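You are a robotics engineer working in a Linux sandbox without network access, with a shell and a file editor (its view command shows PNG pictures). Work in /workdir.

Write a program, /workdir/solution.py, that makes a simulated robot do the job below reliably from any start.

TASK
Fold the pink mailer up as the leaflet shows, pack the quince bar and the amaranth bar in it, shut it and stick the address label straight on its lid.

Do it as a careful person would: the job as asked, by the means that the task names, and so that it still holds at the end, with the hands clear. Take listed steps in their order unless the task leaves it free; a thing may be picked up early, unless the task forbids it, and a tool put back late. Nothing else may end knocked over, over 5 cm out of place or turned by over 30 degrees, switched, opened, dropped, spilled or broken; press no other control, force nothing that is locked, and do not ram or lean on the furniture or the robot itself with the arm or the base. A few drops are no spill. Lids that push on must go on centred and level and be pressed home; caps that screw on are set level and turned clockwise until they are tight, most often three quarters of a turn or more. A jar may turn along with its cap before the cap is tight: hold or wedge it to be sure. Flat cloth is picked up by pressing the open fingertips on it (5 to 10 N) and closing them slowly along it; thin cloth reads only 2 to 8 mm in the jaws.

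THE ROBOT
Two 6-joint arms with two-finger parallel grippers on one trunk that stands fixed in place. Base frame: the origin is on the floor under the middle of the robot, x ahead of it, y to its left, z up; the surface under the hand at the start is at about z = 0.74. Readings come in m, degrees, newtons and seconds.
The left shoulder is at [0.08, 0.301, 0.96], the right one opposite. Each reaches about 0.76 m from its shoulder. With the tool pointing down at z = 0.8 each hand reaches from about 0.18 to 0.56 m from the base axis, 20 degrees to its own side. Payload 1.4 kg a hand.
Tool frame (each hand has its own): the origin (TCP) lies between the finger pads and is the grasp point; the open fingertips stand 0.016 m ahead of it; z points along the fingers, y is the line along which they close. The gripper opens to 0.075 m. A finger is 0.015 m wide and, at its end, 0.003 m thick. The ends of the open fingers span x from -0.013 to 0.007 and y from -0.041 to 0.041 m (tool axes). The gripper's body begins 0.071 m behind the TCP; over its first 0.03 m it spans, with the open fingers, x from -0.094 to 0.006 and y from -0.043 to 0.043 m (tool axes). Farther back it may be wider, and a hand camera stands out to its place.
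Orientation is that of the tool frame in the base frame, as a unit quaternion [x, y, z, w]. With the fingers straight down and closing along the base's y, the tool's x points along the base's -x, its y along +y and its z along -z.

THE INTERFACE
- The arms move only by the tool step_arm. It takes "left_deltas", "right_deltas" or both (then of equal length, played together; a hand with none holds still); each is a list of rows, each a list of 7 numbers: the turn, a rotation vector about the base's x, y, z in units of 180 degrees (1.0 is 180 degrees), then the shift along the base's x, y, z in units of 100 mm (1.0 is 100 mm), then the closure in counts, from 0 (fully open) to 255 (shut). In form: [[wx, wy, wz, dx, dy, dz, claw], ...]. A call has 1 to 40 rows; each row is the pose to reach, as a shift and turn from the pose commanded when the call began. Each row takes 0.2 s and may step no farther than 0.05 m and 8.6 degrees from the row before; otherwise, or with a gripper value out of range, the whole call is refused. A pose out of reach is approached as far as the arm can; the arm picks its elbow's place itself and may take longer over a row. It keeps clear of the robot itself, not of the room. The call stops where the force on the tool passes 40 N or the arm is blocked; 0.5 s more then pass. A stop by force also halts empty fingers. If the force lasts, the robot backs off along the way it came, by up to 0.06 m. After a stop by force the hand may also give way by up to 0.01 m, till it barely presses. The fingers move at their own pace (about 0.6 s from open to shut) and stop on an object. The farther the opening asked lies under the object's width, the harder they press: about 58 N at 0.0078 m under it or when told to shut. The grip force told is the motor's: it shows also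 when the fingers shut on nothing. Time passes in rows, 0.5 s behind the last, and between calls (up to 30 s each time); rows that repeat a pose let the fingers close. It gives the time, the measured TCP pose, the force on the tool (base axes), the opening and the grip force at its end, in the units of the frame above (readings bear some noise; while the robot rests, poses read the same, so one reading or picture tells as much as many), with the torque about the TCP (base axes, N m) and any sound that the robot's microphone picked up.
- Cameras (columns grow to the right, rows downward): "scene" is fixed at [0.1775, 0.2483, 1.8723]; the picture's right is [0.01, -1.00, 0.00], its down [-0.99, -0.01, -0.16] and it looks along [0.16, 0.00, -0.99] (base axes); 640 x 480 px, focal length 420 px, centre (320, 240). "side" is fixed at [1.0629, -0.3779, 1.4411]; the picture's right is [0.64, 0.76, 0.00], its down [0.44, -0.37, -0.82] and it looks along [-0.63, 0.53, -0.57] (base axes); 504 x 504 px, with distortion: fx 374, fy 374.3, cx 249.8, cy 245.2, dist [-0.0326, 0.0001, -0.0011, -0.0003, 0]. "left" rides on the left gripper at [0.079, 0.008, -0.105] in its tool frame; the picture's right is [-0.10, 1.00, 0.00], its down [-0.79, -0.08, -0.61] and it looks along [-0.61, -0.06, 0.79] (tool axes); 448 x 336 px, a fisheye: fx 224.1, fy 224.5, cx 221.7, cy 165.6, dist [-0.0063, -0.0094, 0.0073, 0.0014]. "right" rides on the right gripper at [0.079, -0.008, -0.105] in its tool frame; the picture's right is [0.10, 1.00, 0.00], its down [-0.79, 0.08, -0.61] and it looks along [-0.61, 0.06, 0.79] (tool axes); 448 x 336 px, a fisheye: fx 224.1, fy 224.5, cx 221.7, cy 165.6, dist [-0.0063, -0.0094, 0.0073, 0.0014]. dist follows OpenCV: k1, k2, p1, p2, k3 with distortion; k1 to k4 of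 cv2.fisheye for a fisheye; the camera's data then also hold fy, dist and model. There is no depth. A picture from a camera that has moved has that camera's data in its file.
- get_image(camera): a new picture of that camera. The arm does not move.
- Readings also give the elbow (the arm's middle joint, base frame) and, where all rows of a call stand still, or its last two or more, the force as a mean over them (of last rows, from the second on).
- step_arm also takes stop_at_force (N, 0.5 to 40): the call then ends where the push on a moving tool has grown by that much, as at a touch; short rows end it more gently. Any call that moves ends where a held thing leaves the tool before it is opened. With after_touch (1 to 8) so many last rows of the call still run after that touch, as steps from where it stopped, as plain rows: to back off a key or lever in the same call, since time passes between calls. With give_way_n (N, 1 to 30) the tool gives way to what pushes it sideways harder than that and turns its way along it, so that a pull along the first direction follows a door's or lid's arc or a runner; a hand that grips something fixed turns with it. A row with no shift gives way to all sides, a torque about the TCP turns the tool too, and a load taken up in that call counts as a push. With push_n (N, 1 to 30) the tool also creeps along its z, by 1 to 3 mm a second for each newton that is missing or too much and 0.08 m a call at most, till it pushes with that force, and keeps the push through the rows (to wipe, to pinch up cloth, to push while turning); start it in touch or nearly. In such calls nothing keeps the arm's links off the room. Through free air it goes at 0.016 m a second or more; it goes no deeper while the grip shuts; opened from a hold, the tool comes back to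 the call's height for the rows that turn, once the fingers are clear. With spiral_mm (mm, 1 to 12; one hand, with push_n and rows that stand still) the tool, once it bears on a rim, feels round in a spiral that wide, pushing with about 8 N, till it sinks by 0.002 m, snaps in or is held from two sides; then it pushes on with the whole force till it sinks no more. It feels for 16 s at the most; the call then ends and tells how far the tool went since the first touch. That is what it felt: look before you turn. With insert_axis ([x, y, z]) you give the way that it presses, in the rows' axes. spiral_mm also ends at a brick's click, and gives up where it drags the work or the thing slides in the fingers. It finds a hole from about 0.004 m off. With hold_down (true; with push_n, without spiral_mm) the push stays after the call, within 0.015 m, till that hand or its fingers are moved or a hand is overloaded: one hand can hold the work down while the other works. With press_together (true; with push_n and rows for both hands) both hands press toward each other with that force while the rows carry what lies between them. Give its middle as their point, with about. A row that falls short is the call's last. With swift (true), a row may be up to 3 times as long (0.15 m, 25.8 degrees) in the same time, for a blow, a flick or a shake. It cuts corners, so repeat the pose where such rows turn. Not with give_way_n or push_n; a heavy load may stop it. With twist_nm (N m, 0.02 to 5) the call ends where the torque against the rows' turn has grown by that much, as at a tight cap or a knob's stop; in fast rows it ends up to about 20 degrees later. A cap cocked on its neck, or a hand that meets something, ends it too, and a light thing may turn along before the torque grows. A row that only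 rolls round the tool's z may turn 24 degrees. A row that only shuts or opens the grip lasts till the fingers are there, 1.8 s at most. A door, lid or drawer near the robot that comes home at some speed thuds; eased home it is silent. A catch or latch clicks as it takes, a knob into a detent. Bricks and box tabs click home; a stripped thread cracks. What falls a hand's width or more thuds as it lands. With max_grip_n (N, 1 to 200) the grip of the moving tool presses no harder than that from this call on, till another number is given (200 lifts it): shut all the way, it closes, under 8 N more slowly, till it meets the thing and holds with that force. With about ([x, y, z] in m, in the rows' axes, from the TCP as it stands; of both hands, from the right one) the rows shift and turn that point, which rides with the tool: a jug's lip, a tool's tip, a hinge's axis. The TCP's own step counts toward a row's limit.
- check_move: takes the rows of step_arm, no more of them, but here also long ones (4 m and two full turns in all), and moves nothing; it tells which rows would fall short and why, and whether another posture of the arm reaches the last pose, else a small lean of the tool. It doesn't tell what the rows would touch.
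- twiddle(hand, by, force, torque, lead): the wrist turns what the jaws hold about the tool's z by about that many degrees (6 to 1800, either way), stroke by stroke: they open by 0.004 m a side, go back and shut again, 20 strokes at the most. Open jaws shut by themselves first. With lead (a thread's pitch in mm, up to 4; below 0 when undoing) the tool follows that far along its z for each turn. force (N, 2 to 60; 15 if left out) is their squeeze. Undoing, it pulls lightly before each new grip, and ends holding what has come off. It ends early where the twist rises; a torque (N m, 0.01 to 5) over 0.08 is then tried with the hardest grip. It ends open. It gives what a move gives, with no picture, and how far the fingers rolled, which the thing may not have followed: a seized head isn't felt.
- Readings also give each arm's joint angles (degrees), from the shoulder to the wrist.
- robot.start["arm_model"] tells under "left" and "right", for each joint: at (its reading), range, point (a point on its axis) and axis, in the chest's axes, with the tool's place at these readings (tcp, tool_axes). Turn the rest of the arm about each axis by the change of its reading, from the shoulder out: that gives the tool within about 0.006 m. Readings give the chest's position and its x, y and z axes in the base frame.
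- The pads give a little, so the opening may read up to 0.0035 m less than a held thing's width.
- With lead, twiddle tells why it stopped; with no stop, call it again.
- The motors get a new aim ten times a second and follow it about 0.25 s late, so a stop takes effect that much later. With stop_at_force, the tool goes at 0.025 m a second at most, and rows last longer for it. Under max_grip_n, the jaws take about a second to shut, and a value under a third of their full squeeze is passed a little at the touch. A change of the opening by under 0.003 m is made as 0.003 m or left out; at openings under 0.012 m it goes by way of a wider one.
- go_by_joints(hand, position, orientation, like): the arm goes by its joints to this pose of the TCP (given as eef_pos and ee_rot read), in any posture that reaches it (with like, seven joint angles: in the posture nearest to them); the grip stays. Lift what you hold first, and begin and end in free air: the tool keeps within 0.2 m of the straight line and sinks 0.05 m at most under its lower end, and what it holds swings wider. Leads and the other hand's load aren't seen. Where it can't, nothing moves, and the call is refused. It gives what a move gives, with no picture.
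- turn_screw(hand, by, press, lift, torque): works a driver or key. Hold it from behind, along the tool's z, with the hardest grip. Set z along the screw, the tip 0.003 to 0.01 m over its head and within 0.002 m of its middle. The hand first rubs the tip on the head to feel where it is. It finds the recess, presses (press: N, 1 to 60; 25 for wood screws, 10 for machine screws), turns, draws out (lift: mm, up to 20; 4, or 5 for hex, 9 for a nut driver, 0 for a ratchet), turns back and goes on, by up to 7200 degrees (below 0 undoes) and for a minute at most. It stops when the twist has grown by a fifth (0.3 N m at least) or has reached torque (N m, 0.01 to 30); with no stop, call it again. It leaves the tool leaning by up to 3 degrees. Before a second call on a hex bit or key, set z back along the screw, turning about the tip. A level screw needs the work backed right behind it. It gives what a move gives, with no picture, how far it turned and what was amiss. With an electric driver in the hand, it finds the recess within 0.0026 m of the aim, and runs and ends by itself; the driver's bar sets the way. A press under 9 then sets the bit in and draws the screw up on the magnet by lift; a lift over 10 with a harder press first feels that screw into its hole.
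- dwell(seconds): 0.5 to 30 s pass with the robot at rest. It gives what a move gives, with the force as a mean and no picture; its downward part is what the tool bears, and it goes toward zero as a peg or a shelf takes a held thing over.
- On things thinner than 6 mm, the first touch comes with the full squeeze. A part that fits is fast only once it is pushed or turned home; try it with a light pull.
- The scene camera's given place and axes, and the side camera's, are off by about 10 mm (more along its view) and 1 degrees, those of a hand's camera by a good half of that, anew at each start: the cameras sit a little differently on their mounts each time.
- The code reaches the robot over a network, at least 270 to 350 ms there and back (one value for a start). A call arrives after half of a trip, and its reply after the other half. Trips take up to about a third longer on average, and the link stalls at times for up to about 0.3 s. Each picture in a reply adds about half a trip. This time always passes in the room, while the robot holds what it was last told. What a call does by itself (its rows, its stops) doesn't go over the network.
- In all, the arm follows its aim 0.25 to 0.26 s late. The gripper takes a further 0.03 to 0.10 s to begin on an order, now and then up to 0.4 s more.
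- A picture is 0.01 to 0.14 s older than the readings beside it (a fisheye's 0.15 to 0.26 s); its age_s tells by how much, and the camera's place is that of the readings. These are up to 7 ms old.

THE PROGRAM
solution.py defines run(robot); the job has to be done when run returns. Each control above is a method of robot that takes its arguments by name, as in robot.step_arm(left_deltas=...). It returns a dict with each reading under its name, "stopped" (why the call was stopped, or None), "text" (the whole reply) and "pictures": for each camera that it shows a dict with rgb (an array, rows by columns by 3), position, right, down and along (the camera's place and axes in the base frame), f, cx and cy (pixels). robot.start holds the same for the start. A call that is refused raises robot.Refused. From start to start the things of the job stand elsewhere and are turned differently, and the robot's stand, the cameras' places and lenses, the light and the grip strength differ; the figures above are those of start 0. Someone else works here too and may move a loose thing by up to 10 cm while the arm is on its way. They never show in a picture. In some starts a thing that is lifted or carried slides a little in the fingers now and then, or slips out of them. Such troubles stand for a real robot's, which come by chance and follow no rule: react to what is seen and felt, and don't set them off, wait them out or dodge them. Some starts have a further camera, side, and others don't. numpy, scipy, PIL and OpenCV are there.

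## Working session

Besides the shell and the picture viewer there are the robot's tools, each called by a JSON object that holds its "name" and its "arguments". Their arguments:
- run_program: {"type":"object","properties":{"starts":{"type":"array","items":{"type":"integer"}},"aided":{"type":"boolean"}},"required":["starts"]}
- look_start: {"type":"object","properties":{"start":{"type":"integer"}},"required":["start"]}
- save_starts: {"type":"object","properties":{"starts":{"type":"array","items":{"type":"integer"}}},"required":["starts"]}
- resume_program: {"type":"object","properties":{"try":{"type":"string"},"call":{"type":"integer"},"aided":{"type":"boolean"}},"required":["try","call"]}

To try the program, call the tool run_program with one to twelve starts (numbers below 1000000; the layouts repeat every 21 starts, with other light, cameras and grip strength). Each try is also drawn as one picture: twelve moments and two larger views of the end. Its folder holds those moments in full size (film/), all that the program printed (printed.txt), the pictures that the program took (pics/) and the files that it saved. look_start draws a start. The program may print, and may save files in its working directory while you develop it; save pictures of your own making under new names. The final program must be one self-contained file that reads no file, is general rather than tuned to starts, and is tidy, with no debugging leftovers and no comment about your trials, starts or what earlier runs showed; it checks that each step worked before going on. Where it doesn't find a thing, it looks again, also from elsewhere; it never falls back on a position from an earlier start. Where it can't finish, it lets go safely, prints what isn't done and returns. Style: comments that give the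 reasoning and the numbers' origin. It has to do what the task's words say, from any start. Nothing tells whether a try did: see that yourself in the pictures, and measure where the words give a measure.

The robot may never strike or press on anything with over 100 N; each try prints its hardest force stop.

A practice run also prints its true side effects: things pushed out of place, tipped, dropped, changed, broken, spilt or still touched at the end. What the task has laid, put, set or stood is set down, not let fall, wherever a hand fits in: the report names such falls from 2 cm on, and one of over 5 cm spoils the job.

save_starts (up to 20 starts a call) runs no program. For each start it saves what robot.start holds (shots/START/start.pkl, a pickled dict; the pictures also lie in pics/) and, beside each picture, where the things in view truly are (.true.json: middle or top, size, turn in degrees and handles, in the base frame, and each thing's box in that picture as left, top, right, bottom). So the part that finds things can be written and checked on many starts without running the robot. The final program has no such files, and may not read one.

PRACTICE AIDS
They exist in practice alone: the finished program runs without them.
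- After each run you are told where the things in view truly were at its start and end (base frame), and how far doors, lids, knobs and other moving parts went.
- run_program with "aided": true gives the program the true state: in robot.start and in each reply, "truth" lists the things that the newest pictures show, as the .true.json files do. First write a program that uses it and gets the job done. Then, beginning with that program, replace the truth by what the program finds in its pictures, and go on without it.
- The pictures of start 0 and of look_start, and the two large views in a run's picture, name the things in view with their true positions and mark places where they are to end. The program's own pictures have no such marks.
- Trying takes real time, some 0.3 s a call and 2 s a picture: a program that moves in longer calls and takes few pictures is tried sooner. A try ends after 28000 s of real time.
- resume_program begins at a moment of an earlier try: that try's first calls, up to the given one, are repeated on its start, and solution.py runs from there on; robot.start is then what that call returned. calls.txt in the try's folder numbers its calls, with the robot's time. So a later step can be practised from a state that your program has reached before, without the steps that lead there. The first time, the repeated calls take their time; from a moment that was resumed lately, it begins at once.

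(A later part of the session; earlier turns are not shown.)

```bash
cd /workdir && cat src/f_fold.py
```

```text
    # ------------------------------------------------------------------ ways of touching the mailer

    def pad(self, x, y, z, axes, push=None):
        """With the jaws 60 mm apart, the lower finger's pad at (x, y) and its end z over the table.

        The pads grip card far better than the fingers' backs do, so a pad can lift a flap by its edge.
        """
        to_pad = -np.sign(axes[2, 1]) * axes[:, 1] * 0.03
        return Aim(self.at(x, y, z) + Z * (lowest(axes, 60) + to_pad[2]) - to_pad, axes, 60, push)

    def straddling(self, side, outward, back=30):
        """Tool axes with the jaws across a side wall, leaning back from the lid and out from the box."""
        return rotation(self.along(0, side) * outward) @ self.tilted(90, back, 270)

    def pin(self, hand, x, y, z=3):
        """Holds the mailer down with the shut fingertips: it is so light that it would slide or tip."""
        self.go(hand, self.to(x, y, z), Aim(push=-17 * Z), speed=0.03)

    def against_wall(self, wall, x, radius, angles, force=4, axes=None, off=4.5):
        """Waypoints on the outside of the front or back wall as it turns through these angles."""
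        out = 1 if wall == 'back' else -1
        return [self.to(x, out * (51.5 + radius * c + off * s), 1.5 + radius * s - off * c, axes,
                        push=self.along(0, -out * s, c) * force) for c, s in map(cos_sin, angles)]

    def overfold(self, hand, wall, x, radius):
        """Presses a wall on to about 150 degrees, where its ears meet the side flaps, and lets it set."""
        for angle, force in ((150, 8), (152, 12), (152, 16)):
            self.go(hand, *self.against_wall(wall, x, radius, [angle], force), speed=0.04)
            _, y, z = self.on_box(self.tip(hand))
            out = (y if wall == 'back' else -y) - 51.5
            if np.degrees(np.arctan2(z - 1.5, out) + np.arcsin(4.5 / np.hypot(out, z - 1.5))) > 151:
                break
        self.wait(7)

    def round_lid(self):
        """The left hand's way from its side to the open box, over the wing if the lid stands between."""
        axes = self.tilted(0, 12, 180)
        way = [self.to(-150, 110, 200, axes), self.to(-140, -25, 195, axes)]
        return way if self.box['yaw'] > -65 else [self.to(-170, -30, 170, axes)]

    def come_round_lid(self, gap):
        first, *others = self.round_lid()
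        return self.swing(LEFT, first._replace(gap=gap)) + others

    def pinch(self, hand, aim, thickness, push=ZERO):
        """Comes down over a wall with the jaws open and shuts them on it."""
        self.go(hand, aim, SHUT, STILL, Aim(push=push), speed=0.08)
        if abs(self.width(hand) - thickness) > 0.35 * thickness + 0.8:
            raise Trouble('the jaws have not closed on the wall')

    def carry(self, station):
        """Takes the open mailer by its front wall to a station, 5 mm over the table."""
        for _ in range(3):
            if not self.off_station(station):
                return
            grip = self.to(-35, -51.5, 42, self.tilted(0, 10, 180))
            above = Aim(grip.tip - 0.07 * grip.axes[:, 2] + 0.02 * Z, grip.axes)
            self.go(LEFT, *self.come_round_lid(44), above, Aim(grip.tip - 0.04 * grip.axes[:, 2]), speed=0.18)
            self.pinch(LEFT, grip, 2.5)
            held = compose(inverse(box_pose(self.box)), grip[:2])
            start = np.array([self.box[key] for key in PLACE])
            way = [compose(standing(*place), held) for place in
                   np.linspace(start, (*station[:2], start[2] + wrap(station[2] - start[2])), 16)]
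            self.go(LEFT, *(Aim(tip + 0.005 * Z, axes) for tip, axes in way), Aim(*way[-1]), speed=0.08)
            self.box.update(zip(PLACE, station))
            self.go(LEFT, Aim(gap=36), STILL, self.shifted(LEFT, -0.08 * way[-1][1][:, 2]), speed=0.08)
            self.go(LEFT, *self.round_lid()[::-1], speed=0.18)
            self.park()
            self.look()
        raise Trouble('the mailer does not come to its station')

    # ----------------------------------------------------------------- leaflet 2: front and back wall

    def start_folds(self):
        """Gets the front and the back wall off the table, so that a finger fits under them.

        Pushed end on by a pad, base and front wall rise as one strut about the back crease. With a
        finger under the raised front wall, pressing the base down again then breaks the front crease.
        """
        for _ in range(3):
            self.look({'front': (0, 22), 'back': (0, 17)})
            if self.box['front'] > 13 and self.box['back'] > 10:
                return
            pinning, pushing, inward = self.tilted(-75, 25, 180), self.tilted(90, 6, 180), self.along(0, 1)
            rest = CARD + lowest(pinning) * 1000
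            self.move({LEFT: self.swing(LEFT, self.to(25, 75, 100, pinning, 0)) + [self.to(25, 75, rest + 8)],
                       RIGHT: self.swing(RIGHT, self.pad(30, -130, 90, pushing)) + [self.pad(30, -130, 6, pushing)]},
                      speed=0.2)
            self.move({LEFT: [self.to(25, 75, rest - 1), Aim(push=-17 * Z)],
                       RIGHT: [self.pad(30, -130, 0, pushing), Aim(push=-9 * Z)]}, speed=0.012)
            # The front edge is 170 mm from the back crease; the pad is aimed 3 mm into it with 10 N.
            self.move({LEFT: [Aim(push=-17 * Z - 6 * inward)],
                       RIGHT: [self.pad(30, -115.5, 0, pushing, 3 * inward - 9 * Z), Aim(push=10 * inward - 9 * Z),
                               Aim(push=10 * inward - 2 * Z), STILL]}, speed=0.03)
            self.go(RIGHT, *(self.pad(30, 51.5 - 167 * c, 167 * s, pushing, 10 * (inward * c - Z * s))
                             for c, s in map(cos_sin, (1, *range(4, 53, 4)))), speed=0.12)
            self.wait(2)
            self.move({LEFT: [Aim(push=-17 * Z)], RIGHT: [RELAX, self.shifted(RIGHT, -0.035 * inward)]}, speed=0.08)
            self.go(RIGHT, self.to(30, -160, 70), self.to(30, -160, 18, self.tilted(86, 45, 180), 0),
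                    self.to(30, -88, 18))
            self.go(LEFT, RELAX, self.shifted(LEFT, 0.08 * Z), self.to(45, 12, 85, self.tilted(-70, 25, 180)))
            self.pin(LEFT, 45, 12)
            self.go(RIGHT, *self.against_wall('front', 30, 50, span(25, 48)), speed=0.08)
            self.go(RIGHT, *self.against_wall('front', 30, 50, span(48, 20), 0), self.to(30, -140, 20),
                    self.to(30, -140, 110), speed=0.12)
            self.go(LEFT, RELAX, self.to(30, 30, 110), self.to(10, 150, 160), speed=0.15)
            self.park()
        raise Trouble('the walls do not come off the table')

    def raise_back(self):
        """Works a finger under the lid's far end and in toward the back crease, and folds that over."""
        for _ in range(3):
            self.look({'front': (22,), 'back': (17, 45, 80)})
            if self.box['back'] > 62:
                return
            under = np.clip(228 * cos_sin(self.box['back'])[1] - 18, 26, 45)
            self.move({RIGHT: self.swing(RIGHT, self.to(-40, -110, 110, self.tilted(80, 47, 170), 0))
                       + [self.to(-40, -85, 70), self.to(-40, -36, 14)],
                       LEFT: self.swing(LEFT, self.to(0, 320, 140, self.tilted(-55, 62, 205), 0))
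                       + [self.to(0, 300, under, self.tilted(-68, 66, 195))]}, speed=0.18)
            self.pin(RIGHT, -40, -32, 5)
            self.go(LEFT, self.to(0, 250, under), *(
                self.against_wall('back', 0, radius, [angle], 200 / radius)[0]
                for angle, radius in ((20, 205), (28, 195), (40, 160), (52, 135), (58, 95), (64, 52))))
            # The hand rears up as the lid comes over, to keep its body off the card.
            steeper = self.tilted(-76, 55, 192)
            self.go(LEFT, *self.against_wall('back', 0, 52, span(68, 85)),
                    *self.against_wall('back', 0, 52, [92], axes=steeper),
                    *self.against_wall('back', 0, 52, [100, *span(108, 135)], axes=self.tilted(-85, 42, 190)),
                    speed=0.08)
            self.overfold(LEFT, 'back', 0, 52)
            self.go(LEFT, *self.against_wall('back', 0, 52, span(135, 100), 0),
                    *self.against_wall('back', 0, 52, [80], 0, steeper), self.to(10, 130, 45), self.to(10, 160, 80))
            self.move({LEFT: [self.to(-20, 230, 150)],
                       RIGHT: [RELAX, self.to(-40, -45, 50), self.to(-20, -130, 120)]}, speed=0.15)
            self.park()
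        raise Trouble('the back wall does not stand')

    def raise_front(self):
        for _ in range(3):
            self.look({'front': (22, 50, 80), 'back': (80,)})
            if self.box['front'] > 62:
                return
            # The left hand comes over the standing lid to hold the base next to the back wall.
            over = [self.to(-80, 140, 255, self.tilted(-35, 30, 160), 0), self.to(-45, 5, 255),
                    self.to(-25, 0, 130, self.tilted(-40, 6, 180))]
            self.move({LEFT: self.swing(LEFT, over[0]) + over[1:] + [self.to(-25, 22, 14)],
                       RIGHT: self.swing(RIGHT, self.to(40, -150, 100, self.tilted(88, 48, 170), 0))
                       + [self.to(40, -140, 14)]}, speed=0.16)
            self.pin(LEFT, -25, 24)
            self.go(RIGHT, self.to(35, -100, 14), *self.against_wall('front', 35, 48, span(25, 133)), speed=0.08)
            self.overfold(RIGHT, 'front', 35, 48)
            self.go(RIGHT, *self.against_wall('front', 35, 48, span(133, 70), 0), self.to(35, -110, 50),
                    self.to(35, -130, 120))
            self.go(LEFT, RELAX, self.to(-25, 10, 100), over[2], over[1]._replace(axes=over[0].axes), over[0],
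                    speed=0.15)
            self.park()
        raise Trouble('the front wall does not stand')

    # -------------------------------------------------------------------------------- leaflet 3: ears

    def turn_in_ears(self, hand):
        """Folds this hand's two ears over and lets them set, while the other hand pins the base."""
        side, other = SIGN[hand], OTHER[hand]

        def against_ear(wall, angle, off=4.5, force=3):
            # Past 100 degrees, the ear's push leans its wall out again, to about 63 degrees.
            lean_out = self.box[wall] + (63 - self.box[wall]) * np.clip(angle / 40 - 2.5, 0, 1)
            ear = f'{hand} {wall} ear'
            origin, axes = panel_poses({**self.box, ear: angle, wall: lean_out})[ear]
            azimuth = 180 - 30 * np.clip(angle / 110, 0, 1)
            return Aim(origin + axes @ (side * 121, 72 if wall == 'back' else -72, -off) / 1000,
                       self.tilted(azimuth, 48, azimuth + 90, side), push=axes[:, 2] * force)

        def backed(aim, distance):
            return Aim(aim.tip - distance * aim.axes[:, 2], aim.axes)

        self.move({other: self.swing(other, self.to(-55 * side, -50, 130, self.straddling(-side, 8, 20), 0))
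                   + [self.to(-38 * side, -14, 14)],
                   hand: self.swing(hand, self.to(170 * side, -92, 100, self.tilted(180, 48, 270, side), 0))},
                  speed=0.2)
        self.pin(other, -36 * side, -12)
        for wall, farthest in (('front', 140), ('back', 154)):
            start, end = against_ear(wall, 0, 30, 0), against_ear(wall, 60, 10, 0)
            if wall == 'back':
                self.go(hand, self.to(190 * side, -20, 60), self.to(180 * side, 92, 60, start.axes), speed=0.15)
            self.go(hand, backed(start, 0.04), start, speed=0.15)
            self.go(hand, *(against_ear(wall, angle) for angle in span(0, farthest, 12)), speed=0.08)
            self.wait(5)
            self.go(hand, *(against_ear(wall, angle, force=0) for angle in span(farthest, 80, 15)),
                    Aim(end.tip), Aim(backed(end, 0.05).tip))
            self.box.update({f'{hand} {wall} ear': 88, wall: 68})

    def square_back(self, hand):
        """Sets the back wall upright again: leaning over 8 degrees, its ear blocks the side wall."""
        side = SIGN[hand]
        high, flat = self.tilted(180, 48, 270, side), self.tilted(180, 60, 270, side)
        # The finger comes in low, under the wing.
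        self.go(hand, self.to(185 * side, 40, 75, high, 0), self.to(165 * side, 84, 40, flat),
                self.to(130 * side, 84, 26), self.to(78 * side, 84, 25), speed=0.15)
        self.go(hand, *self.against_wall('back', 78 * side, 28, (65, 80, 94)), speed=0.05)
        self.go(hand, self.to(78 * side, 72, 25, push=ZERO), self.to(130 * side, 76, 26), self.to(165 * side, 84, 40),
                self.to(185 * side, 40, 85, high), speed=0.15)
        self.box['back'] = 86

    def square_front(self, hand):
        side = SIGN[hand]
        self.go(hand, self.to(185 * side, -20, 75), self.to(150 * side, -85, 60, self.tilted(176, 48, 268, side)),
                self.to(80 * side, -85, 38), speed=0.15)
        self.go(hand, *self.against_wall('front', 80 * side, 40, (70, 80, 94), 3, off=10), speed=0.05)
        self.go(hand, *self.against_wall('front', 80 * side, 40, [70], 0, off=10), self.to(80 * side, -85, 38),
                self.to(170 * side, -85, 75), speed=0.15)
        self.box['front'] = 86

    def fold_ears(self):
        self.look({'front': (78,), 'back': (78,)})
        self.carry(FOR_SIDES)
        self.turn_in_ears(RIGHT)
        self.go(LEFT, RELAX, self.to(-55, -50, 130), speed=0.15)
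        self.turn_in_ears(LEFT)
        self.square_back(LEFT)
        self.square_front(LEFT)
        self.move({LEFT: [self.to(-190, -70, 130)],
                   RIGHT: [RELAX, self.to(55, -50, 130), self.to(190, -50, 140)]}, speed=0.15)
        self.park()

    # ------------------------------------------------------------------- leaflet 4 and 5: side walls

    def lift_side_flap(self, hand):
        """Breaks the flap's creases with a pad on its edge, so that its end stays off the table."""
        side, other = SIGN[hand], OTHER[hand]
        axes = self.straddling(side, 6, 15)

        def edge(x, z, inward=0, down=0):
            return self.pad(side * x, -30, z, axes, self.along(-side * inward, 0, -down))

        # Pushed end on with 6 N, the 68 mm inner wall rises about the double crease at x = 160.
        holding = self.aim[other].push
        self.go(hand, *self.swing(hand, edge(240, 90)), edge(240, 6), speed=0.2)
        self.go(hand, edge(240, 0), edge(240, 0, 0, 5), speed=0.012)
        self.move({hand: [edge(228, 0, 3, 5), edge(228, 0, 6, 5), edge(228, 0, 6, 2), STILL],
                   other: [Aim(push=holding + self.along(3 * side, 0))]}, speed=0.03)
        arc = ((3, 6), (10, 6), (17, 5), (25, 4), (35, 4), (45, 3), (55, 3), (64, 3))
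        self.go(hand, *(edge(*(68 * np.array(cos_sin(angle)) + (160, 0)), *force * np.array(cos_sin(angle)))
                        for angle, force in arc), speed=0.05)
        self.wait(4)
        self.move({hand: [edge(238, 55)], other: [Aim(push=holding)]})
        # The pad then gets under the raised end and pushes on, which breaks the crease at the base too.
        self.go(hand, edge(240, 5), speed=0.15)
        self.go(hand, *(edge(x, z, 2) for x, z in (
            (222, 5), (212, 13), (200, 29), (188, 48), (160, 72), (130, 90), (95, 100))), speed=0.06)
        self.wait(3)
        self.go(hand, edge(140, 90), edge(215, 80), edge(225, 125), speed=0.12)

    def roll_side(self, hand):
        """The outer finger stands the wall up, and the inner one rolls the inner wall over the ears."""
        side = SIGN[hand]

        def inner_finger(x, z, outward, gap, inward=0, down=0):
            c, s = cos_sin(outward)
            return self.to(side * (x + gap / 2 * c), -14, z - gap / 2 * s, self.straddling(side, outward), gap,
                           self.along(-side * inward, 0, -down))

        def on_inner_wall(angle, radius, outward, gap):
            c, s = cos_sin(angle)           # over the horizontal, about the wall's top at (86, 69)
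            return inner_finger(86 - radius * c + 3 * s, 69 + radius * s + 3 * c, outward, gap, 4 * s, 4 * c)

        self.go(hand, inner_finger(228, 120, 36, 0), inner_finger(220, 54, 36, 0), inner_finger(185, 48, 48, 0),
                speed=0.12)
        self.go(hand, *(inner_finger(*step, 1) for step in (
            (165, 52, 48, 0), (150, 64, 48, 15), (132, 76, 48, 35), (110, 82, 50, 50), (85, 84, 50, 50))), speed=0.06)
        self.go(hand, inner_finger(62, 84, 50, 52, 3, 1), on_inner_wall(20, 42, 45, 68), speed=0.06)
        for steps in (((0, 42, 32, 58), (-15, 42, 24, 52), (-30, 42, 15, 46)), ((-45, 42, 8, 38), (-58, 44, 0, 32))):
            self.go(hand, *(on_inner_wall(*step) for step in steps), speed=0.06)

    def seat_side(self, hand):
        """Squeezes the double wall flat and drags its tab down into the slot; tells whether it clicked."""
        side = SIGN[hand]
        self.heard = ''
        self.go(hand, self.to(77 * side, -8, 30, self.straddling(side, 0), 34, ZERO), self.to(77 * side, -8, 16),
                speed=0.05)
        for grip in (12, 18):
            # A hard squeeze low down takes the tab over the floor; three plies of card read 8.5 mm.
            self.go(hand, self.to(84 * side, -8, 17, gap=0), STILL, STILL, speed=0.03, max_grip_n=200)
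            if not 6 < self.width(hand) < 12:
                break
            self.go(hand, Aim(gap=22), STILL, self.to(83 * side, -8, 28), speed=0.03)
            self.go(hand, self.to(84 * side, -8, 28, gap=0), STILL, STILL, STILL, max_grip_n=grip)
            self.go(hand, self.to(84 * side, -8, 20, push=-12 * Z), STILL, speed=0.008)
            self.go(hand, self.to(84 * side, -8, 22, gap=22, push=ZERO), speed=0.05, max_grip_n=200)
            if 'click' in self.heard:
                break
        self.go(hand, Aim(gap=28, push=ZERO), self.to(85 * side, -40, 90), max_grip_n=200)
        return 'click' in self.heard

    def fold_side(self, hand):
        side, other = SIGN[hand], OTHER[hand]
        self.look({f'{hand} outer': (0, 30, 60), f'{hand} top': (0, 40), f'{hand} inner': (0, 40)})
        self.carry(FOR_SIDES)
        # A fingertip on the base would not withstand the side pushes; a pinch of the front wall does.
        self.go(other, *self.swing(other, self.to(-60 * side, -62, 125, self.tilted(0, 46, 180, side), 44)),
                self.to(-38 * side, -54, 85), speed=0.2)
        self.pinch(other, self.to(-38 * side, -52, 50), 2.5, -12 * Z)
        for attempt in range(4):
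            if attempt:
                self.go(hand, self.to(190 * side, -30, 115), speed=0.12)
                self.square_back(hand)
                self.go(hand, self.to(215 * side, 0, 115), speed=0.12)
            if attempt % 2 == 0:
                self.lift_side_flap(hand)
            self.roll_side(hand)
            if self.seat_side(hand):
                break
        else:
            raise Trouble(f'the tab of the {hand} wall does not click home')
        self.box.update({f'{hand} {name}': 90 for name in ('outer', 'top', 'inner', 'front ear', 'back ear')},
                        front=89, back=89)
        self.go(hand, self.to(130 * side, -45, 130), self.to(210 * side, -55, 150), speed=0.15)
        self.go(other, RELAX, Aim(gap=36), STILL, self.to(-38 * side, -54, 85), self.to(-90 * side, -62, 125),
                self.to(-200 * side, -50, 145), speed=0.15)
        self.park()
```

```bash
cd /workdir && cat src/g_finish.py && cat dry2.py
```

```text
    # ------------------------------------------------------------------------------------- packing

    def pack(self, name):
        """Lays a bar along the box, in its middle: the wings and the tuck flap need the room around."""
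        floor = CARD + sum(BARS[other][0] for other in self.packed)
        self.look({'lid': (0,)})
        self.carry(FOR_PACKING)
        self.take_bar(name, self.set_aside(name, for_packing=True), True)
        way = self.round_lid() + [self.to(-40, -15, 110), self.to(0, -6, 90), self.to(0, -3, floor + 26)]
        self.go(LEFT, self.shifted(LEFT, 0.1 * Z), *way, speed=0.15)
        self.go(LEFT, self.to(0, -3, floor + 6), speed=0.02)
        # At 54 mm the fingers are just off the bar, and still clear of the walls.
        self.go(LEFT, Aim(gap=54), STILL, *way[:-3:-1], STILL, speed=0.15, max_grip_n=200)
        seen = self.picture(LEFT).find_bar(name, self.at(0, 0), 0.05, floor)
        self.go(LEFT, *way[-3::-1], speed=0.18)
        self.park()
        if seen.score < 0.3:
            raise Trouble(f'the {name} is not in the mailer')
        self.packed.append(name)

    # -------------------------------------------------------------------------- leaflet 6 and 7: lid

    def fold_wing(self, hand):
        """Folds a wing over, with the second finger behind the lid, while the other hand holds the box."""
        side, other = SIGN[hand], OTHER[hand]
        self.look({'lid': (0,)})
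        self.carry(FOR_LID)
        holding, axes = self.straddling(side, 0), self.tilted(180, 60, 0, side)
        grip = self.to(-85 * side, -26, 52, holding)
        above = [self.to(-100 * side, -50, 130, holding, 40), Aim(grip.tip - 0.04 * holding[:, 2])]

        def against_wing(angle):
            radius, (c, s) = np.interp(angle, (110, 150), (42, 50)), cos_sin(angle)
            x, y = 77 + radius * c + 2 * s, 54.5 - radius * s + 3 * c
            gap = max(56 - y, 0)            # the rear finger stays at the lid's back, y = 56
            return self.to(side * x, y + gap / 2, 120, axes, gap)

        self.move({other: self.swing(other, above[0]) + above[1:],
                   hand: self.swing(hand, self.to(185 * side, 20, 135, axes, 0))}, speed=0.2)
        self.pinch(other, grip, 8.6, -5 * Z)
        self.go(hand, self.to(175 * side, 72, 125), self.to(119 * side, 72, 120), speed=0.15)
        for angles in (span(0, 60, 10), span(70, 110, 10), span(118, 154)):
            self.go(hand, *map(against_wing, angles), speed=0.04)
        self.wait(7)
        self.go(hand, *map(against_wing, span(154, 70, 12)), self.to(185 * side, 20, 135), speed=0.08)
        self.box[f'{hand} wing'] = 88
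        self.go(other, RELAX, Aim(gap=40), STILL, *above[::-1], self.to(-200 * side, -50, 140), speed=0.12)
        self.park()

    def shut_lid(self):
        """Creases the lid and its tuck flap, and steers the flap in behind the front wall."""
        def outside(lid, radius, tuck=None, off=4.5):
            """(y, z) just outside the lid or, given its angle, the tuck flap; and the way that folds it."""
            def up(angle):
                return np.array([-cos_sin(angle)[1], cos_sin(angle)[0]])

            hinge, angle = np.array([52, 69.5]), lid
            if tuck is not None:
                hinge, angle = hinge + 99.5 * up(lid), lid + tuck
            return hinge + radius * up(angle) - off * up(angle + 90), up(angle + 90)

        def rolled(angle):
            return rotation(self.along(1, 0) * angle) @ self.tilted(0, 30, 180)

        def on_lid(lid, radius, force):
            point, inward = outside(lid, radius, off=6)
            return self.to(28, *point, self.tilted(0, 50, 270), 0, self.along(0, *inward) * force)

        def on_tuck(lid, tuck, force, off=4.5):
            point, inward = outside(lid, 52, tuck, off)
            return self.to(28, *point, rolled(np.interp(lid + tuck, (60, 150), (10, 35))), 0,
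                           self.along(0, *inward) * force)

        def on_edge(y, z, roll, force):
            return self.to(28, y, z, rolled(roll), 0, self.along(0, force))

        def fingers_at(front, rear, force=0):
            y, z = rear - front
            return self.to(28, *(front + rear) / 2, rolled(np.degrees(np.arctan2(z, y))), np.hypot(y, z),
                           self.along(0, force))

        def on_both(lid, tuck, force, off=1.5, radius=40):
            return fingers_at(outside(lid, radius, tuck, off)[0], outside(lid, 99.5 - radius, off=off)[0], force)

        self.look({'lid': (0, 20, 42)})
        # The right hand holds the box down by its right wall's top, leaning out of the wing's way.
        self.move({LEFT: self.swing(LEFT, self.to(-150, 90, 170, self.tilted(0, 50, 270), 0)) + [self.to(28, 85, 160)],
                   RIGHT: self.swing(RIGHT, self.to(130, -20, 115, self.straddling(1, 32, 25), 0))
                   + [self.to(100, 0, 80), self.to(83.5, 0, 80)]}, speed=0.18)
        self.go(RIGHT, self.to(83, 0, 73), Aim(push=-17 * Z), speed=0.02)
        # Taken to 76 degrees with the wings inside, the lid comes to rest at about 42.
        for angles in (span(0, 40), span(48, 76)):
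            self.go(LEFT, *(on_lid(angle, 80 - angle / 4, 2) for angle in angles), speed=0.06)
            if self.on_box(self.tip(LEFT))[1] - self.on_box(self.aim[LEFT].tip)[1] > 13:
                raise Trouble('a wing catches on the rim')
        self.go(LEFT, *(on_lid(angle, 70, 0) for angle in span(76, 25, 12)), self.to(0, 20, 190),
                on_tuck(42, 0, 0, 40), on_tuck(42, 0, 0, 12), speed=0.12)
        # A push on the tuck flap first shuts the lid, and then folds the flap down outside the front wall.
        self.go(LEFT, *(on_tuck(*step) for step in (
            (42, 0, 0), (60, 3, 1), (75, 8, 1), (86, 16, 1.5), (87, 35, 2), (85, 52, 3))), speed=0.04)
        # Led up and back by its edge, the flap lifts the lid again and folds to about 150 degrees.
        for steps in (((-92, 34, 25, 2), (-92, 19, 22, 2)), ((-90, 41, 20, 3), (-80, 64, 20, 3)),
                      ((-64, 78, 22, 4), (-44, 81, 25, 5)), ((-26, 79, 30, 6),)):
            self.go(LEFT, *(on_edge(*step) for step in steps), speed=0.04)
        self.wait(6)
        self.go(LEFT, on_edge(-60, 82, 30, 0), on_edge(-95, 85, 30, 0), on_edge(-90, 135, 25, 0),
                on_edge(-45, 175, 10, 0), on_both(42, 80, 0, 17.5, 26), on_both(42, 80, 0, 5.5, 38), speed=0.06)
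        # Pinched over its crease to 108 degrees or more, the flap's edge comes down inside the box.
        for step in ((44, 96, 2), (47, 116, 3), (62, 114, 2)):
            self.go(LEFT, on_both(*step), speed=0.03)
        self.go(LEFT, fingers_at(np.array([-62, 77]), outside(64, 60, off=1.5)[0]),
                fingers_at(np.array([-72, 62]), outside(80, 60, off=1.5)[0]), speed=0.03)
        self.go(LEFT, self.shifted(LEFT, 0.07 * Z), speed=0.05)
        self.move({LEFT: [self.to(0, -28, 135, self.tilted(0, 15, 180), 0)], RIGHT: [RELAX, self.to(130, 0, 115)]})
        self.go(LEFT, self.to(0, -30, 95), self.to(0, -30, LID_TOP), speed=0.03)
        self.go(LEFT, Aim(push=-14 * Z), STILL)
        self.move({LEFT: [self.to(0, -30, 130, push=ZERO)], RIGHT: [self.to(190, -20, 140)]})
        self.park()
        self.box.update(lid=90, tuck=90)
        self.look({'lid': (90, 65, 42)})
        if self.box['lid'] < 80:
            raise Trouble('the lid does not stay shut')

    # ------------------------------------------------------------------------------ leaflet 8: label

    @staticmethod
    def label_aim(label, pitch, camera_side, bend, gap, shift=ZERO):
        """The lower finger 12 mm under the label's free end, with that end bent up by `bend` degrees.

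        The end stands out 24 mm over the feeder's peel bar, and bends there.
        """
        into = toward(label.yaw)
        axes = lean(label.yaw, 90 - pitch, label.yaw + 90 * camera_side)
        upward = into * cos_sin(pitch)[1] + Z * cos_sin(pitch)[0]
        end = -16 * into + 24 * (Z * cos_sin(bend)[1] - into * cos_sin(bend)[0])
        return Aim(np.array([label.x, label.y, FEEDER_TOP]) + (end + 12 * axes[:, 2] + gap / 2 * upward + shift) / 1000,
                   axes, gap)

    def label_grip(self, label):
        """The side for the camera and the flattest pitch of the fingers that the arm allows."""
        behind = -22 * toward(label.yaw)
        for camera_side, pitch in itertools.product((-1, 1), range(40, 76, 5)):
            if all(reachable(RIGHT, *self.label_aim(label, pitch, camera_side, 0, 52, behind + up * Z)[:2], 5)
                   for up in (-6, 30, 70)):
                return pitch, camera_side
        raise Trouble('the label lies out of reach')

    def turn_box(self):
        """Turns the shut box some 25 degrees to the left, with a push at the front wall's right end."""
        axes = self.tilted(120, 25, 300)
        self.go(RIGHT, *self.swing(RIGHT, self.to(75, -80, 110, axes, 0)), self.to(75, -72, 25), speed=0.2)
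        self.go(RIGHT, self.to(77, -50, 25), self.to(86, -8, 25), self.to(95, -30, 25), self.to(110, -50, 110), speed=0.05)
        self.park()
        self.box['yaw'] += 22
        self.look()

    def peel_label(self, label):
        """Takes the label by its free end; gives the side that the hand's camera is on."""
        for _ in range(4):
            pitch, camera_side = self.label_grip(label)
            # Off to the side, the camera sees the whole label past the fingers.
            view = self.label_aim(label, pitch, camera_side, 0, 52, 55 * Z - 22 * toward(label.yaw))
            aside = view._replace(tip=view.tip - 0.035 * view.axes[:, 0])
            self.go(RIGHT, *self.swing(RIGHT, aside if reachable(RIGHT, *aside[:2], 2) else view), STILL, speed=0.2)
            seen = self.picture(RIGHT).find_label(label, 0.13, 30)
            if seen.score < 0.6:
                raise Trouble('the label is no longer where it was')
            settled = np.hypot(seen.x - label.x, seen.y - label.y) < 0.015 and abs(wrap(seen.yaw - label.yaw)) < 5
            label = seen
            if settled:
                break

        def aim(bend, gap, shift=ZERO):
            return self.label_aim(label, pitch, camera_side, bend, gap, shift)

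        behind = -22 * toward(label.yaw)
        self.go(RIGHT, aim(0, 52, behind + 45 * Z), aim(0, 52, behind - 6 * Z), speed=0.12)
        self.go(RIGHT, aim(0, 52, -6 * Z), STILL, speed=0.04)
        # The pad lifts the end without sliding on its glue, and stays put while the upper finger closes.
        self.go(RIGHT, *(aim(bend, 52) for bend in span(0, 0.7 * pitch, 12)), STILL,
                *(aim(0.7 * pitch, gap) for gap in (40, 28, 16, 8, 0)), STILL, STILL, speed=0.03)
        back = -0.03 * self.aim[RIGHT].axes[:, 2]
        self.go(RIGHT, self.shifted(RIGHT, back), self.shifted(RIGHT, 1.5 * back + 0.09 * Z), STILL, speed=0.04)
        if self.picture(RIGHT).find_label(label, 0.02, 10).score > 0.75:
            raise Trouble('the label has stayed on the feeder')
        return camera_side

    def stick_label(self):
        """Lays the label across the lid, 17 mm right of its middle as the leaflet shows, and presses it on."""
        label = self.search('the label', lambda picture: picture.find_label((0.45, -0.3, 0), 0.35, 180), 0.78, [RIGHT])
        self.look()
        if self.label_grip(label)[1] > 0 and self.box['yaw'] < -66:
            self.turn_box()                 # with its camera on the left, the wrist cannot roll far enough
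        camera_side = self.peel_label(label)
        axes = self.tilted(90, 45, 90 + 90 * camera_side)

        def laying(slope, up=0):
            # The far end comes down at y = 40. The free 53 mm then sink flat; 15 mm stay along the fingers.
            c, s = cos_sin(slope)
            return self.to(17, 40 - 53.3 * c - 10.4, LID_TOP + 53.3 * s + 10.4 + up, axes)

        def press(y):
            self.go(LEFT, self.to(17, y, LID_TOP + 15), self.to(17, y, LID_TOP + 5))
            self.go(LEFT, self.to(17, y, LID_TOP), Aim(push=-6 * Z), STILL, speed=0.02)

        self.move({RIGHT: self.swing(RIGHT, laying(45, 45)) + [laying(45, 12), STILL],
                   LEFT: self.swing(LEFT, self.to(-110, 80, 170, self.tilted(-30, 38, 150), 0))}, speed=0.15)
        self.go(RIGHT, *map(laying, span(45, 0)), STILL, speed=0.03)
        # The left hand holds the label down while the right one draws its finger off the glue.
        self.go(LEFT, self.to(7, 32, LID_TOP + 30))
        press(24)
        self.go(RIGHT, self.shifted(RIGHT, 0.002 * Z, gap=14), STILL, self.shifted(RIGHT, self.along(0, -0.03, 0.001)),
                speed=0.03)
        self.go(RIGHT, self.to(57, -75, 130), self.to(150, -60, 150))
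        for y in (0, -18, -32, 34):
            self.go(LEFT, RELAX, self.shifted(LEFT, 0.015 * Z))
            press(y)
        self.go(LEFT, RELAX, self.shifted(LEFT, 0.03 * Z), self.to(-110, 0, 170), speed=0.12)
        self.park()


def run(robot):
    job = Job(robot)
    steps = [('find the blank', job.survey), ('set the bars aside', job.clear_table),
             ('bring the blank within reach', job.bring_blank), ('start the folds', job.start_folds),
             ('raise the back wall', job.raise_back), ('raise the front wall', job.raise_front),
             ('fold the ears', job.fold_ears)]
    steps += [(f'fold the {hand} side wall', partial(job.fold_side, hand)) for hand in HANDS]
    steps += [(f'pack the {name}', partial(job.pack, name)) for name in BARS]
    steps += [(f'fold the {hand} wing', partial(job.fold_wing, hand)) for hand in (RIGHT, LEFT)]
    steps += [('shut the lid', job.shut_lid), ('stick the label on', job.stick_label)]
    for number, (name, step) in enumerate(steps):
        if not job.attempt(name, step):
            print('Not done: ' + '; '.join(name for name, _ in steps[number:]))
            return
    print('The mailer is folded, packed, shut and labelled.')
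"""offline run of main.py with an ideal robot and ideal vision: joint margins, hand gaps, panel gaps, feeder/bar gaps"""
import sys,json,inspect; sys.path.insert(0,'/workdir')
import numpy as np, main as M, shape as S, kin
from main import *
def truth(k):
    T=json.load(open(f'/workdir/shots/{k}/pics/000_scene.true.json')); T=T if isinstance(T,list) else T.get('things',T); return {t['name']:t for t in T}
LAB=[(np.array(t['centre']),t['yaw']+90) for t in (truth(k)['address label'] for k in range(21))]
def boxgap(P,c,a,xr,yr,top):
    q=(P-[c[0],c[1],0])@rotation(Z*a); d=np.c_[np.maximum(np.maximum(xr[0]-q[:,0],q[:,0]-xr[1]),0),np.maximum(abs(q[:,1])-yr,0),np.maximum(q[:,2]-top,0)]
    return np.linalg.norm(d,axis=1).min()*1000
OLD={**{f'{h} {n}':o+h[0].upper() for h in HANDS for n,o in (('outer','outer'),('top','top'),('inner','inner'),('front ear','fear'),('back ear','bear'),('wing','wing'))}}
class Fake:
    class Refused(Exception): pass
    def __init__(s):
        s.pose={h:(shoulder(h)+[.25,0,0],lean(0,0,180)) for h in HANDS}; s.claw={h:0 for h in HANDS}; s.start=s.reply(); s.t=0; s.thick=2.5; s.bars=True; s.feed=range(21); s.quiet=False
    def reply(s):
        d=dict(stopped=None,text='',heard='click')
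        for h in HANDS: d.update({h+'_eef_pos':s.pose[h][0],h+'_ee_rot':Rotation.from_matrix(s.pose[h][1]).as_quat(),h+'_width':max(getattr(s,'thick',0)/1000,.075*(1-s.claw[h]/255))})
        return d
    def dwell(s,seconds): s.t+=seconds; return s.reply()
    def step_arm(s,**kw):
        st=[f for f in inspect.stack(0) if f.filename.endswith('main.py') and f.function not in ('move','go')]; fn=[f.function for f in st]
        s.thick=st[0].frame.f_locals['thickness'] if fn[0]=='pinch' else 45 if fn[0]=='take_bar' else 8.5 if fn[0]=='seat_side' else 0
        p0=dict(s.pose); rows={h:kw[h+'_deltas'] for h in HANDS if h+'_deltas' in kw}; n=len(list(rows.values())[0]); s.t+=n*.2+.9; W={}
        def note(key,v,lim,k):
            if v<lim and v<W.get(key,(1e9,))[0]: W[key]=(round(v),k)
        for k in range(n):
            for h,r in rows.items():
                r=np.array(r[k]); new=(p0[h][0]+r[3:6]/10,rotation(r[:3]*180)@p0[h][1]); d=np.linalg.norm(apart(new,s.pose[h]).reshape(2,3),axis=1); assert d[0]<50 and d[1]<8.6,(d,fn); s.pose[h]=new; s.claw[h]=r[6]
                note(h[0]+' margin',kin.margin(h,*new),4,k)
            if (k%2==0 or k==n-1) and all(kin.ik(h,*s.pose[h]) is not None for h in HANDS):
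                C={h:np.concatenate([S.hand_points(*s.pose[h],.075*(1-s.claw[h]/255))[::3],S.arm_points(h,*s.pose[h])[::3]]) for h in HANDS}
                note('hands',S.gap(*C.values()),27,k)
                for h in rows:
                    c=C[h]; lo=c[c[:,2]<.925]
                    if len(lo): note(h[0]+' slab',lo[:,0].min()*1000,172,k)
                    far=c[np.linalg.norm(c-s.pose[h][0],axis=1)>.065]; note(h[0]+' table',(far[:,2].min()-TABLE)*1000,8,k)
                    if s.job.box and fn[0] in ('park','carry','pack','calibrate','search') or s.job.box and s.job.box.get('back',0)>60 and fn[0] not in ('raise_back',):
                        G=S.panel_gaps(c if fn[0] in ('park','calibrate') else far,{OLD.get(a,a):b for a,b in s.job.box.items()}); m=min(G,key=G.get); note(h[0]+' '+m,G[m],4,k)
                    lo=c[c[:,2]<.84]
                    if len(lo) and 'peel_label' not in fn:
                        g=[min(boxgap(lo,*LAB[i],(-.04,.04),.028,.816),boxgap(lo,*LAB[i],(-.016,.104),.06,.816)) for i in s.feed]; note(h[0]+f' feeder',min(g),12,(k,s.feed[int(np.argmin(g))]))
                        if s.bars and not {'take_bar','set_aside','pack'}&set(fn): note(h[0]+' bars',min(boxgap(lo,p,10,(-.043,.043),.023,.76) for p in BAR_PLACES[:2]),12,k)
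        if W and not s.quiet: print(' ',f'{fn[0]}:{st[0].lineno}',*(fn[1:2] if fn[0]=='park' else []),W,n)
        s.W=getattr(s,'W',[])+[(fn[0],W)]*bool(W)
        return s.reply()
class Pic:
    def find_bar(s,name,near,*a): return Found(near[0],near[1],getattr(near,'yaw',0),1)
    def find_label(s,near,reach,turn): return Found(*near[:3],1 if reach>.05 else 0)
class Dry(Job):
    def __init__(s,r):
        super().__init__(r); r.job=s; s.calibration.errors={h:np.zeros(16) for h in HANDS}; [s.take_up(h,75) for h in HANDS]; s.table=np.float32([[[250,-600]],[[250,560]],[[900,560]],[[900,-600]]]); s.next={}
    def look(s,guesses=None,**k):
        f=inspect.stack(0)[1]; seq={'start_folds':dict(front=22,back=17),'raise_back':dict(back=80),'raise_front':dict(front=80)}
        if f.function in seq and s.next.get(f.function): s.box.update(seq[f.function])
        elif f.function=='start_folds': s.box.update(front=0,back=0)
        s.next[f.function]=1
    def picture(s,c): return Pic()
    def find_bar(s,name): return Found(*BAR_PLACES[name[0]=='q'],10,1)
    def search(s,*a): return s.label
if __name__=='__main__':
    r=Fake(); j=Dry(r); j.park(); j.box=dict(zip(PLACE,np.add(FOR_WALLS,[float(a) for a in sys.argv[1:4]] or 0)))
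    for st in (j.start_folds,j.raise_back,j.raise_front,j.fold_ears,*(partial(j.fold_side,h) for h in HANDS),*(partial(j.pack,n) for n in BARS),*(partial(j.fold_wing,h) for h in (RIGHT,LEFT)),j.shut_lid): st()
    for k in (2,1):
        j.label=Found(*LAB[k][0][:2],LAB[k][1],1); r.feed=[k]; j.stick_label()
    print('time',r.t)
```

```bash
cd /workdir && cat src/c_vision.py
```

```text
# ------------------------------------------------------------------------------------------ vision

BARS = {'quince bar': (20, 'red', 'cream'), 'amaranth bar': (18, 'tan', 'blue')}    # height, ends, band
FEEDER_TOP = TABLE + 0.075
Found = namedtuple('Found', 'x y yaw score')


class Picture:
    """A camera's picture with its lens, its pose and a mask for each colour that matters."""

    def __init__(self, data):
        self.lens = data
        axes = np.column_stack([data['right'], data['down'], data['along']])
        self.pose = self.told = np.array(data['position'], float), Rotation.from_matrix(axes).as_matrix()
        self.reading = self.basis = self.mount = None       # a hand camera's link to its arm
        self.rgb = cv2.GaussianBlur(data['rgb'].astype(np.float32), (0, 0), 0.7)
        # The table is the white balance: its green is scaled to one fixed colour in every picture.
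        red, blue, _ = self.chroma()
        table = (red < -0.03) & (blue < -0.03)
        if table.sum() > 3000:
            self.rgb *= np.float32([72, 97, 72]) / np.median(self.rgb[table], axis=0)
        red, blue, light = self.chroma()
        green = (red < -0.03) & (blue < -0.015)
        self.colour = {
            'green': green,
            'pink': (red > 0.045) & (red < 0.24) & (blue > -0.03) & (light > 170),
            'floor': (red > 0.1) & (blue < -0.035),
            'red': (red > 0.17) & (blue < -0.035),
            'tan': (red > 0.01) & (red < 0.16) & (blue < -0.085),
            'blue': (red < -0.02) & (blue > 0.012),
            'cream': (abs(red - 0.025) < 0.05) & (abs(blue + 0.045) < 0.045) & (light > 330),
            'white': (abs(red - 0.005) < 0.04) & (abs(blue + 0.02) < 0.04) & (light > 380),
            'dark': ~green & (abs(red) < 0.05) & (light < 300)}
        # The black gripper fills a hand camera's picture from row 130 down, and tells nothing.
        self.shown = np.ones(green.shape, np.float32)
        if data.get('model') == 'fisheye':
            self.shown[130:] = ~self.colour['dark'][130:]

    def chroma(self):
        light = self.rgb.sum(2) + 30
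        return (self.rgb[..., 0] - self.rgb[..., 1]) / light, (self.rgb[..., 2] - self.rgb[..., 1]) / light, light

    def any_of(self, *colours):
        return np.any([self.colour[name] for name in colours], axis=0).astype(np.float32) * self.shown

    def only(self, *colours):
        """Evidence for a thing of these colours: 1 where they show, -1 where anything else does."""
        return 2 * self.any_of(*colours) - self.shown

    def project(self, points, pose=None):
        place, axes = pose or self.pose
        x, y, z = np.moveaxis((points - place) @ axes, -1, 0)
        if self.lens.get('model') == 'fisheye':
            radius = np.hypot(x, y) + 1e-12
            angle = np.arctan2(radius, z)
            scale = angle * np.polyval([*self.lens['dist'][::-1], 1], np.minimum(angle, 1.4) ** 2) / radius
        else:
            scale = 1 / np.maximum(z, 1e-3)
        return np.stack([self.lens['f'] * x * scale + self.lens['cx'],
                         self.lens.get('fy', self.lens['f']) * y * scale + self.lens['cy']], -1)

    def on_plane(self, image, plane, cells, step):
        """The image as it lies on the plane z = 0 of a pose, `cells` steps to each side of its origin."""
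        line = np.arange(-cells, cells + 1) * step
        points = plane[0] + line[None, :, None] * plane[1][:, 0] + line[:, None, None] * plane[1][:, 1]
        pixels = self.project(points).astype(np.float32)
        return cv2.remap(image, pixels[..., 0], pixels[..., 1], cv2.INTER_LINEAR)

    def match(self, layers, plane, reach, yaws, step):
        """Slides and turns a thing over a plane to where it covers the most evidence.

        Each layer is an evidence image and the polygons of the thing that should cover it. Gives the
        shift and turn in the plane, and the mean evidence there.
        """
        eye = compose(inverse(plane), self.pose)[0]

        def shadow(points, yaw):
            points = points @ rotation(Z * yaw).T
            return (eye + (points - eye) * (eye[2] / np.maximum(eye[2] - points[:, 2:], 0.02)))[:, :2] / step

        corners = np.concatenate([polygon for _, polygons in layers for polygon in polygons])
        half = int(max(abs(shadow(corners, yaw)).max() for yaw in yaws)) + 2
        slack = round(reach / step)
        views = [self.on_plane(image, plane, half + slack, step) for image, _ in layers]
        best = Found(0, 0, 0, -np.inf)
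        for yaw in yaws:
            means = []
            for view, (_, polygons) in zip(views, layers):
                mask = np.zeros((2 * half + 1,) * 2, np.uint8)
                for polygon in polygons:
                    outline = np.round((shadow(polygon, yaw) + half) * 8).astype(np.int32)
                    cv2.fillPoly(mask, [outline if len(outline) > 8 else cv2.convexHull(outline)], 1, shift=3)
                means.append(cv2.matchTemplate(view, np.float32(mask / mask.sum()), cv2.TM_CCORR))
            # The worst layer counts most, so that a wide patch of one colour does not pass for the thing.
            _, score, _, (column, row) = cv2.minMaxLoc(0.6 * np.mean(means, 0) + 0.4 * np.min(means, 0))
            if score > best.score:
                best = Found((column - slack) * step, (row - slack) * step, yaw, score)
        return best

    def find(self, layers, height, near, reach, turn, step=0.003):
        """A level thing within `reach` and `turn` of near = (x, y, yaw): first coarsely, then finely."""
        x, y, yaw = near[:3]
        for reach, yaws, step in ((reach, span(-turn, turn, 5), step), (3 * step, span(-5, 5, 0.7), step / 3)):
            found = self.match(layers, standing(x, y, 0, height), reach, yaw + yaws, step)
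            x, y, yaw = x + found.x, y + found.y, found.yaw
        return Found(x, y, wrap(yaw), found.score)

    def find_table(self):
        """The table's outline in mm: the hull of the wide green patches, which leaves out its legs."""
        view = np.uint8(self.on_plane(self.any_of('green'), standing(0.5, 0, 0), 200, 0.004) > 0.5)
        view = cv2.morphologyEx(view, cv2.MORPH_OPEN, np.ones((15, 15), np.uint8))
        if not view.any():
            raise Trouble('the table is not in view')
        return np.float32(cv2.convexHull(cv2.findNonZero(view)) * 4 + (-300, -800))

    def find_mailer(self, state, reach, turn):
        polygons = [polygon - Z * TABLE for polygon in faces({**state, 'x': 0, 'y': 0, 'yaw': 0})]
        evidence = self.any_of('pink') - self.any_of('green', 'floor')
        return self.find([(evidence, polygons)], TABLE, [state[key] for key in PLACE], reach, turn, 0.006)

    def find_bar(self, name, near, reach, floor=0):
        """A bar (85 x 46 mm with a 54 mm paper band) that lies `floor` mm over the table."""
        height, ends, band = BARS[name]
        layers = [(self.shown - 2 * self.any_of('green', 'pink'), [block((-42.5, 42.5), (-23, 23), (-height, 0))]),
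                  (self.only(ends), [block((s * 28, s * 42), (-22, 22)) for s in (-1, 1)]),
                  (self.any_of(band) * 1.3 - self.any_of(ends, 'green', 'pink'), [block((-26, 26), (-22, 22))])]
        return self.find(layers, TABLE + (floor + height) / 1000, (*near[:2], 0), reach, 90)

    def find_label(self, near, reach, turn):
        """The label (80 x 56 mm) on its black feeder; its yaw points from its free end into the feeder."""
        feeder = [block((-8, 100), (s * 32, s * 56)) for s in (-1, 1)] + [block((44, 100), (-32, 32))]
        layers = [(self.only('white', 'cream'), [block((-40, 40), (-28, 28))]), (self.only('dark'), feeder)]
        return self.find(layers, FEEDER_TOP, near, reach, turn)

    def cover(self, state, pose=None):
        """The mask of the mailer as this picture would show it, at twice the picture's size."""
        mask = np.zeros(np.multiply(self.shown.shape, 2), np.uint8)
        for polygon in faces(state):
            pixels = np.clip(self.project(polygon, pose), -2000, 2000) * 2 + 0.5
            cv2.fillPoly(mask, [np.round(pixels * 8).astype(np.int32)], 1, shift=3)
        return mask

    def misfit(self, state):
        """The area where picture and state disagree, as a share of the pink area that they agree on."""
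        mask = self.cover(state)[::2, ::2]
        around = cv2.dilate(mask, np.ones((51, 51), np.uint8)) - mask
        pink = self.any_of('pink')
        return ((self.any_of('green', 'floor') * mask).sum() + (pink * around).sum()) / ((pink * mask).sum() + 1)

    def outline(self, state, pose):
        """The points of the panels' rims that have the table behind them, with their pixels and normals."""
        mask = self.cover(state, pose)
        size = np.array(self.shown.shape[::-1])
        parts = []
        for name, (origin, axes) in panel_poses(state).items():
            def pixels_of(local):
                return self.project(local @ axes.T + origin, pose)

            points, directions = RIMS[name]
            pixels = pixels_of(points)
            normals = (pixels_of(points + directions * 1e-3) - pixels)[:, ::-1] * (1, -1)
            normals /= np.linalg.norm(normals, axis=1, keepdims=True) + 1e-9
            outward = pixels_of(points + np.cross(directions, Z) * 1e-3) - pixels
            normals *= np.sign((outward * normals).sum(1))[:, None]
            # Of the card's two faces, the one that shows farther out makes the outline.
            face = np.sign(((pixels_of(points + Z * 1e-3) - pixels) * normals).sum(1))
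            points = points + face[:, None] * Z * CARD / 2000
            pixels = pixels_of(points)
            free = np.all((pixels > 3) & (pixels < size - 4), axis=1)
            for distance in (1.5, 4):
                column, row = np.clip(np.round((pixels + normals * distance) * 2 + 0.5), 0, 2 * size - 1).T
                free &= mask[row.astype(int), column.astype(int)] == 0
            parts.append((np.full(free.sum(), name), points[free], pixels[free], normals[free]))
        return [np.concatenate(column) for column in zip(*parts)]

    def edges(self, state, pose, reach):
        """Pairs the outline with the nearest pink edges, within `reach` pixels along its normals.

        Gives a function that tells, for another state and camera pose, how far each pair lies apart.
        """
        names, points, pixels, normals = self.outline(state, pose)
        if not len(names):
            raise Trouble('the mailer is out of view')
        steps = np.arange(-reach - 5, reach + 5.01, 0.5)
        lines = (pixels[:, None] + steps[None, :, None] * normals[:, None]).astype(np.float32)
        pink, bare, rgb = (cv2.remap(image, lines[..., 0], lines[..., 1], cv2.INTER_LINEAR)
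                           for image in (self.any_of('pink'), self.any_of('green', 'floor'), self.rgb))
        pink, bare, k = pink > 0.5, bare > 0.5, np.arange(10, len(steps) - 10)
        edge = pink[:, k - 4] & pink[:, k] & ~pink[:, k + 1] & ~pink[:, k + 5] & (bare[:, k + 4] | bare[:, k + 6])
        nearest, seen = k[np.where(edge, abs(steps[k]), np.inf).argmin(1)], edge.any(1)
        # Within 3 pixels of that change, the share of the inner colour gives the edge to a fraction.
        window = rgb[np.arange(len(lines))[:, None], nearest[:, None] + np.arange(-6, 7)]
        window = window - window[:, -1:]
        share = (window * window[:, :1]).sum(2) / ((window[:, :1] ** 2).sum(2) + 1e-6)
        targets = pixels + normals * (steps[nearest] - 3.25 + np.clip(share, 0, 1).sum(1) / 2)[:, None]
        names, points, targets, normals = names[seen], points[seen], targets[seen], normals[seen]
        groups = {name: names == name for name in set(names)}

        def distances(state, pose):
            poses, world = panel_poses(state), np.empty_like(points)
            for name, rows in groups.items():
                world[rows] = points[rows] @ poses[name][1].T + poses[name][0]
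            return ((self.project(world, pose) - targets) * normals).sum(1)

        return distances


def fit_mailer(pictures, state, free, reaches=(12, 8, 5, 3, 3)):
    """Fits the entries `free` of a state to the outline in these pictures, by ever nearer edges."""
    units = np.array([1e-3 if key in ('x', 'y') else 1 for key in free])
    x = first = np.array([state.get(key, 0) for key in free]) / units

    def state_at(x):
        return {**state, **dict(zip(free, x * units))}

    for reach in reaches:
        fits = [(picture.edges(state_at(x), picture.pose, reach), picture.pose) for picture in pictures]
        # The pull toward the first guess is weak; it holds only what the pictures do not show.
        x, _ = least_squares(lambda x: np.concatenate(
            [distances(state_at(x), pose) for distances, pose in fits] + [(x - first) * reach / 150]), x, reach / 6, 2)
    return state_at(x)


def fit_camera(picture, state):
    """The camera's pose by the flat blank's outline, and its covariance; None without a clear fit."""
    x, doubt = np.zeros(6), np.array([15, 15, 15, 4, 4, 4])
    for reach in (18, 12, 8, 5, 3, 3):
        distances = picture.edges(state, nudged(picture.pose, x), reach)
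        x, information = least_squares(
            lambda x: np.r_[distances(state, nudged(picture.pose, x)), x / doubt * reach / 6], x, reach / 6, 2)
    misfit = abs(distances(state, nudged(picture.pose, x)))
    if len(misfit) < 50 or np.median(misfit) > 0.7:
        return None
    return nudged(picture.pose, x), np.linalg.inv(information) * 0.8 ** 2


def find_fingertips(pictures, guesses):
    """The pixel of each open finger's end: the top of what stays dark in all of a hand's pictures."""
    brightest = np.max([picture.lens['rgb'].max(2) for picture in pictures], 0).astype(np.float32)
    found = []
    for left, top in guesses.astype(int) - 22:
        window = cv2.resize(brightest[top:top + 60, left:left + 45], None, fx=4, fy=4)
        dark = window < (np.percentile(window, 4) + np.median(window[:120])) / 2
        _, patches, sizes, _ = cv2.connectedComponentsWithStats(dark.astype(np.uint8))
        finger = 1 + np.argmax(sizes[1:, cv2.CC_STAT_AREA])
        row = sizes[finger, cv2.CC_STAT_TOP]
        columns = np.nonzero(patches[row + 8] == finger)[0]
        found.append((left + (columns.mean() + 0.5) / 4 - 0.5, top + row / 4 - 0.5))
    return np.array(found)
```

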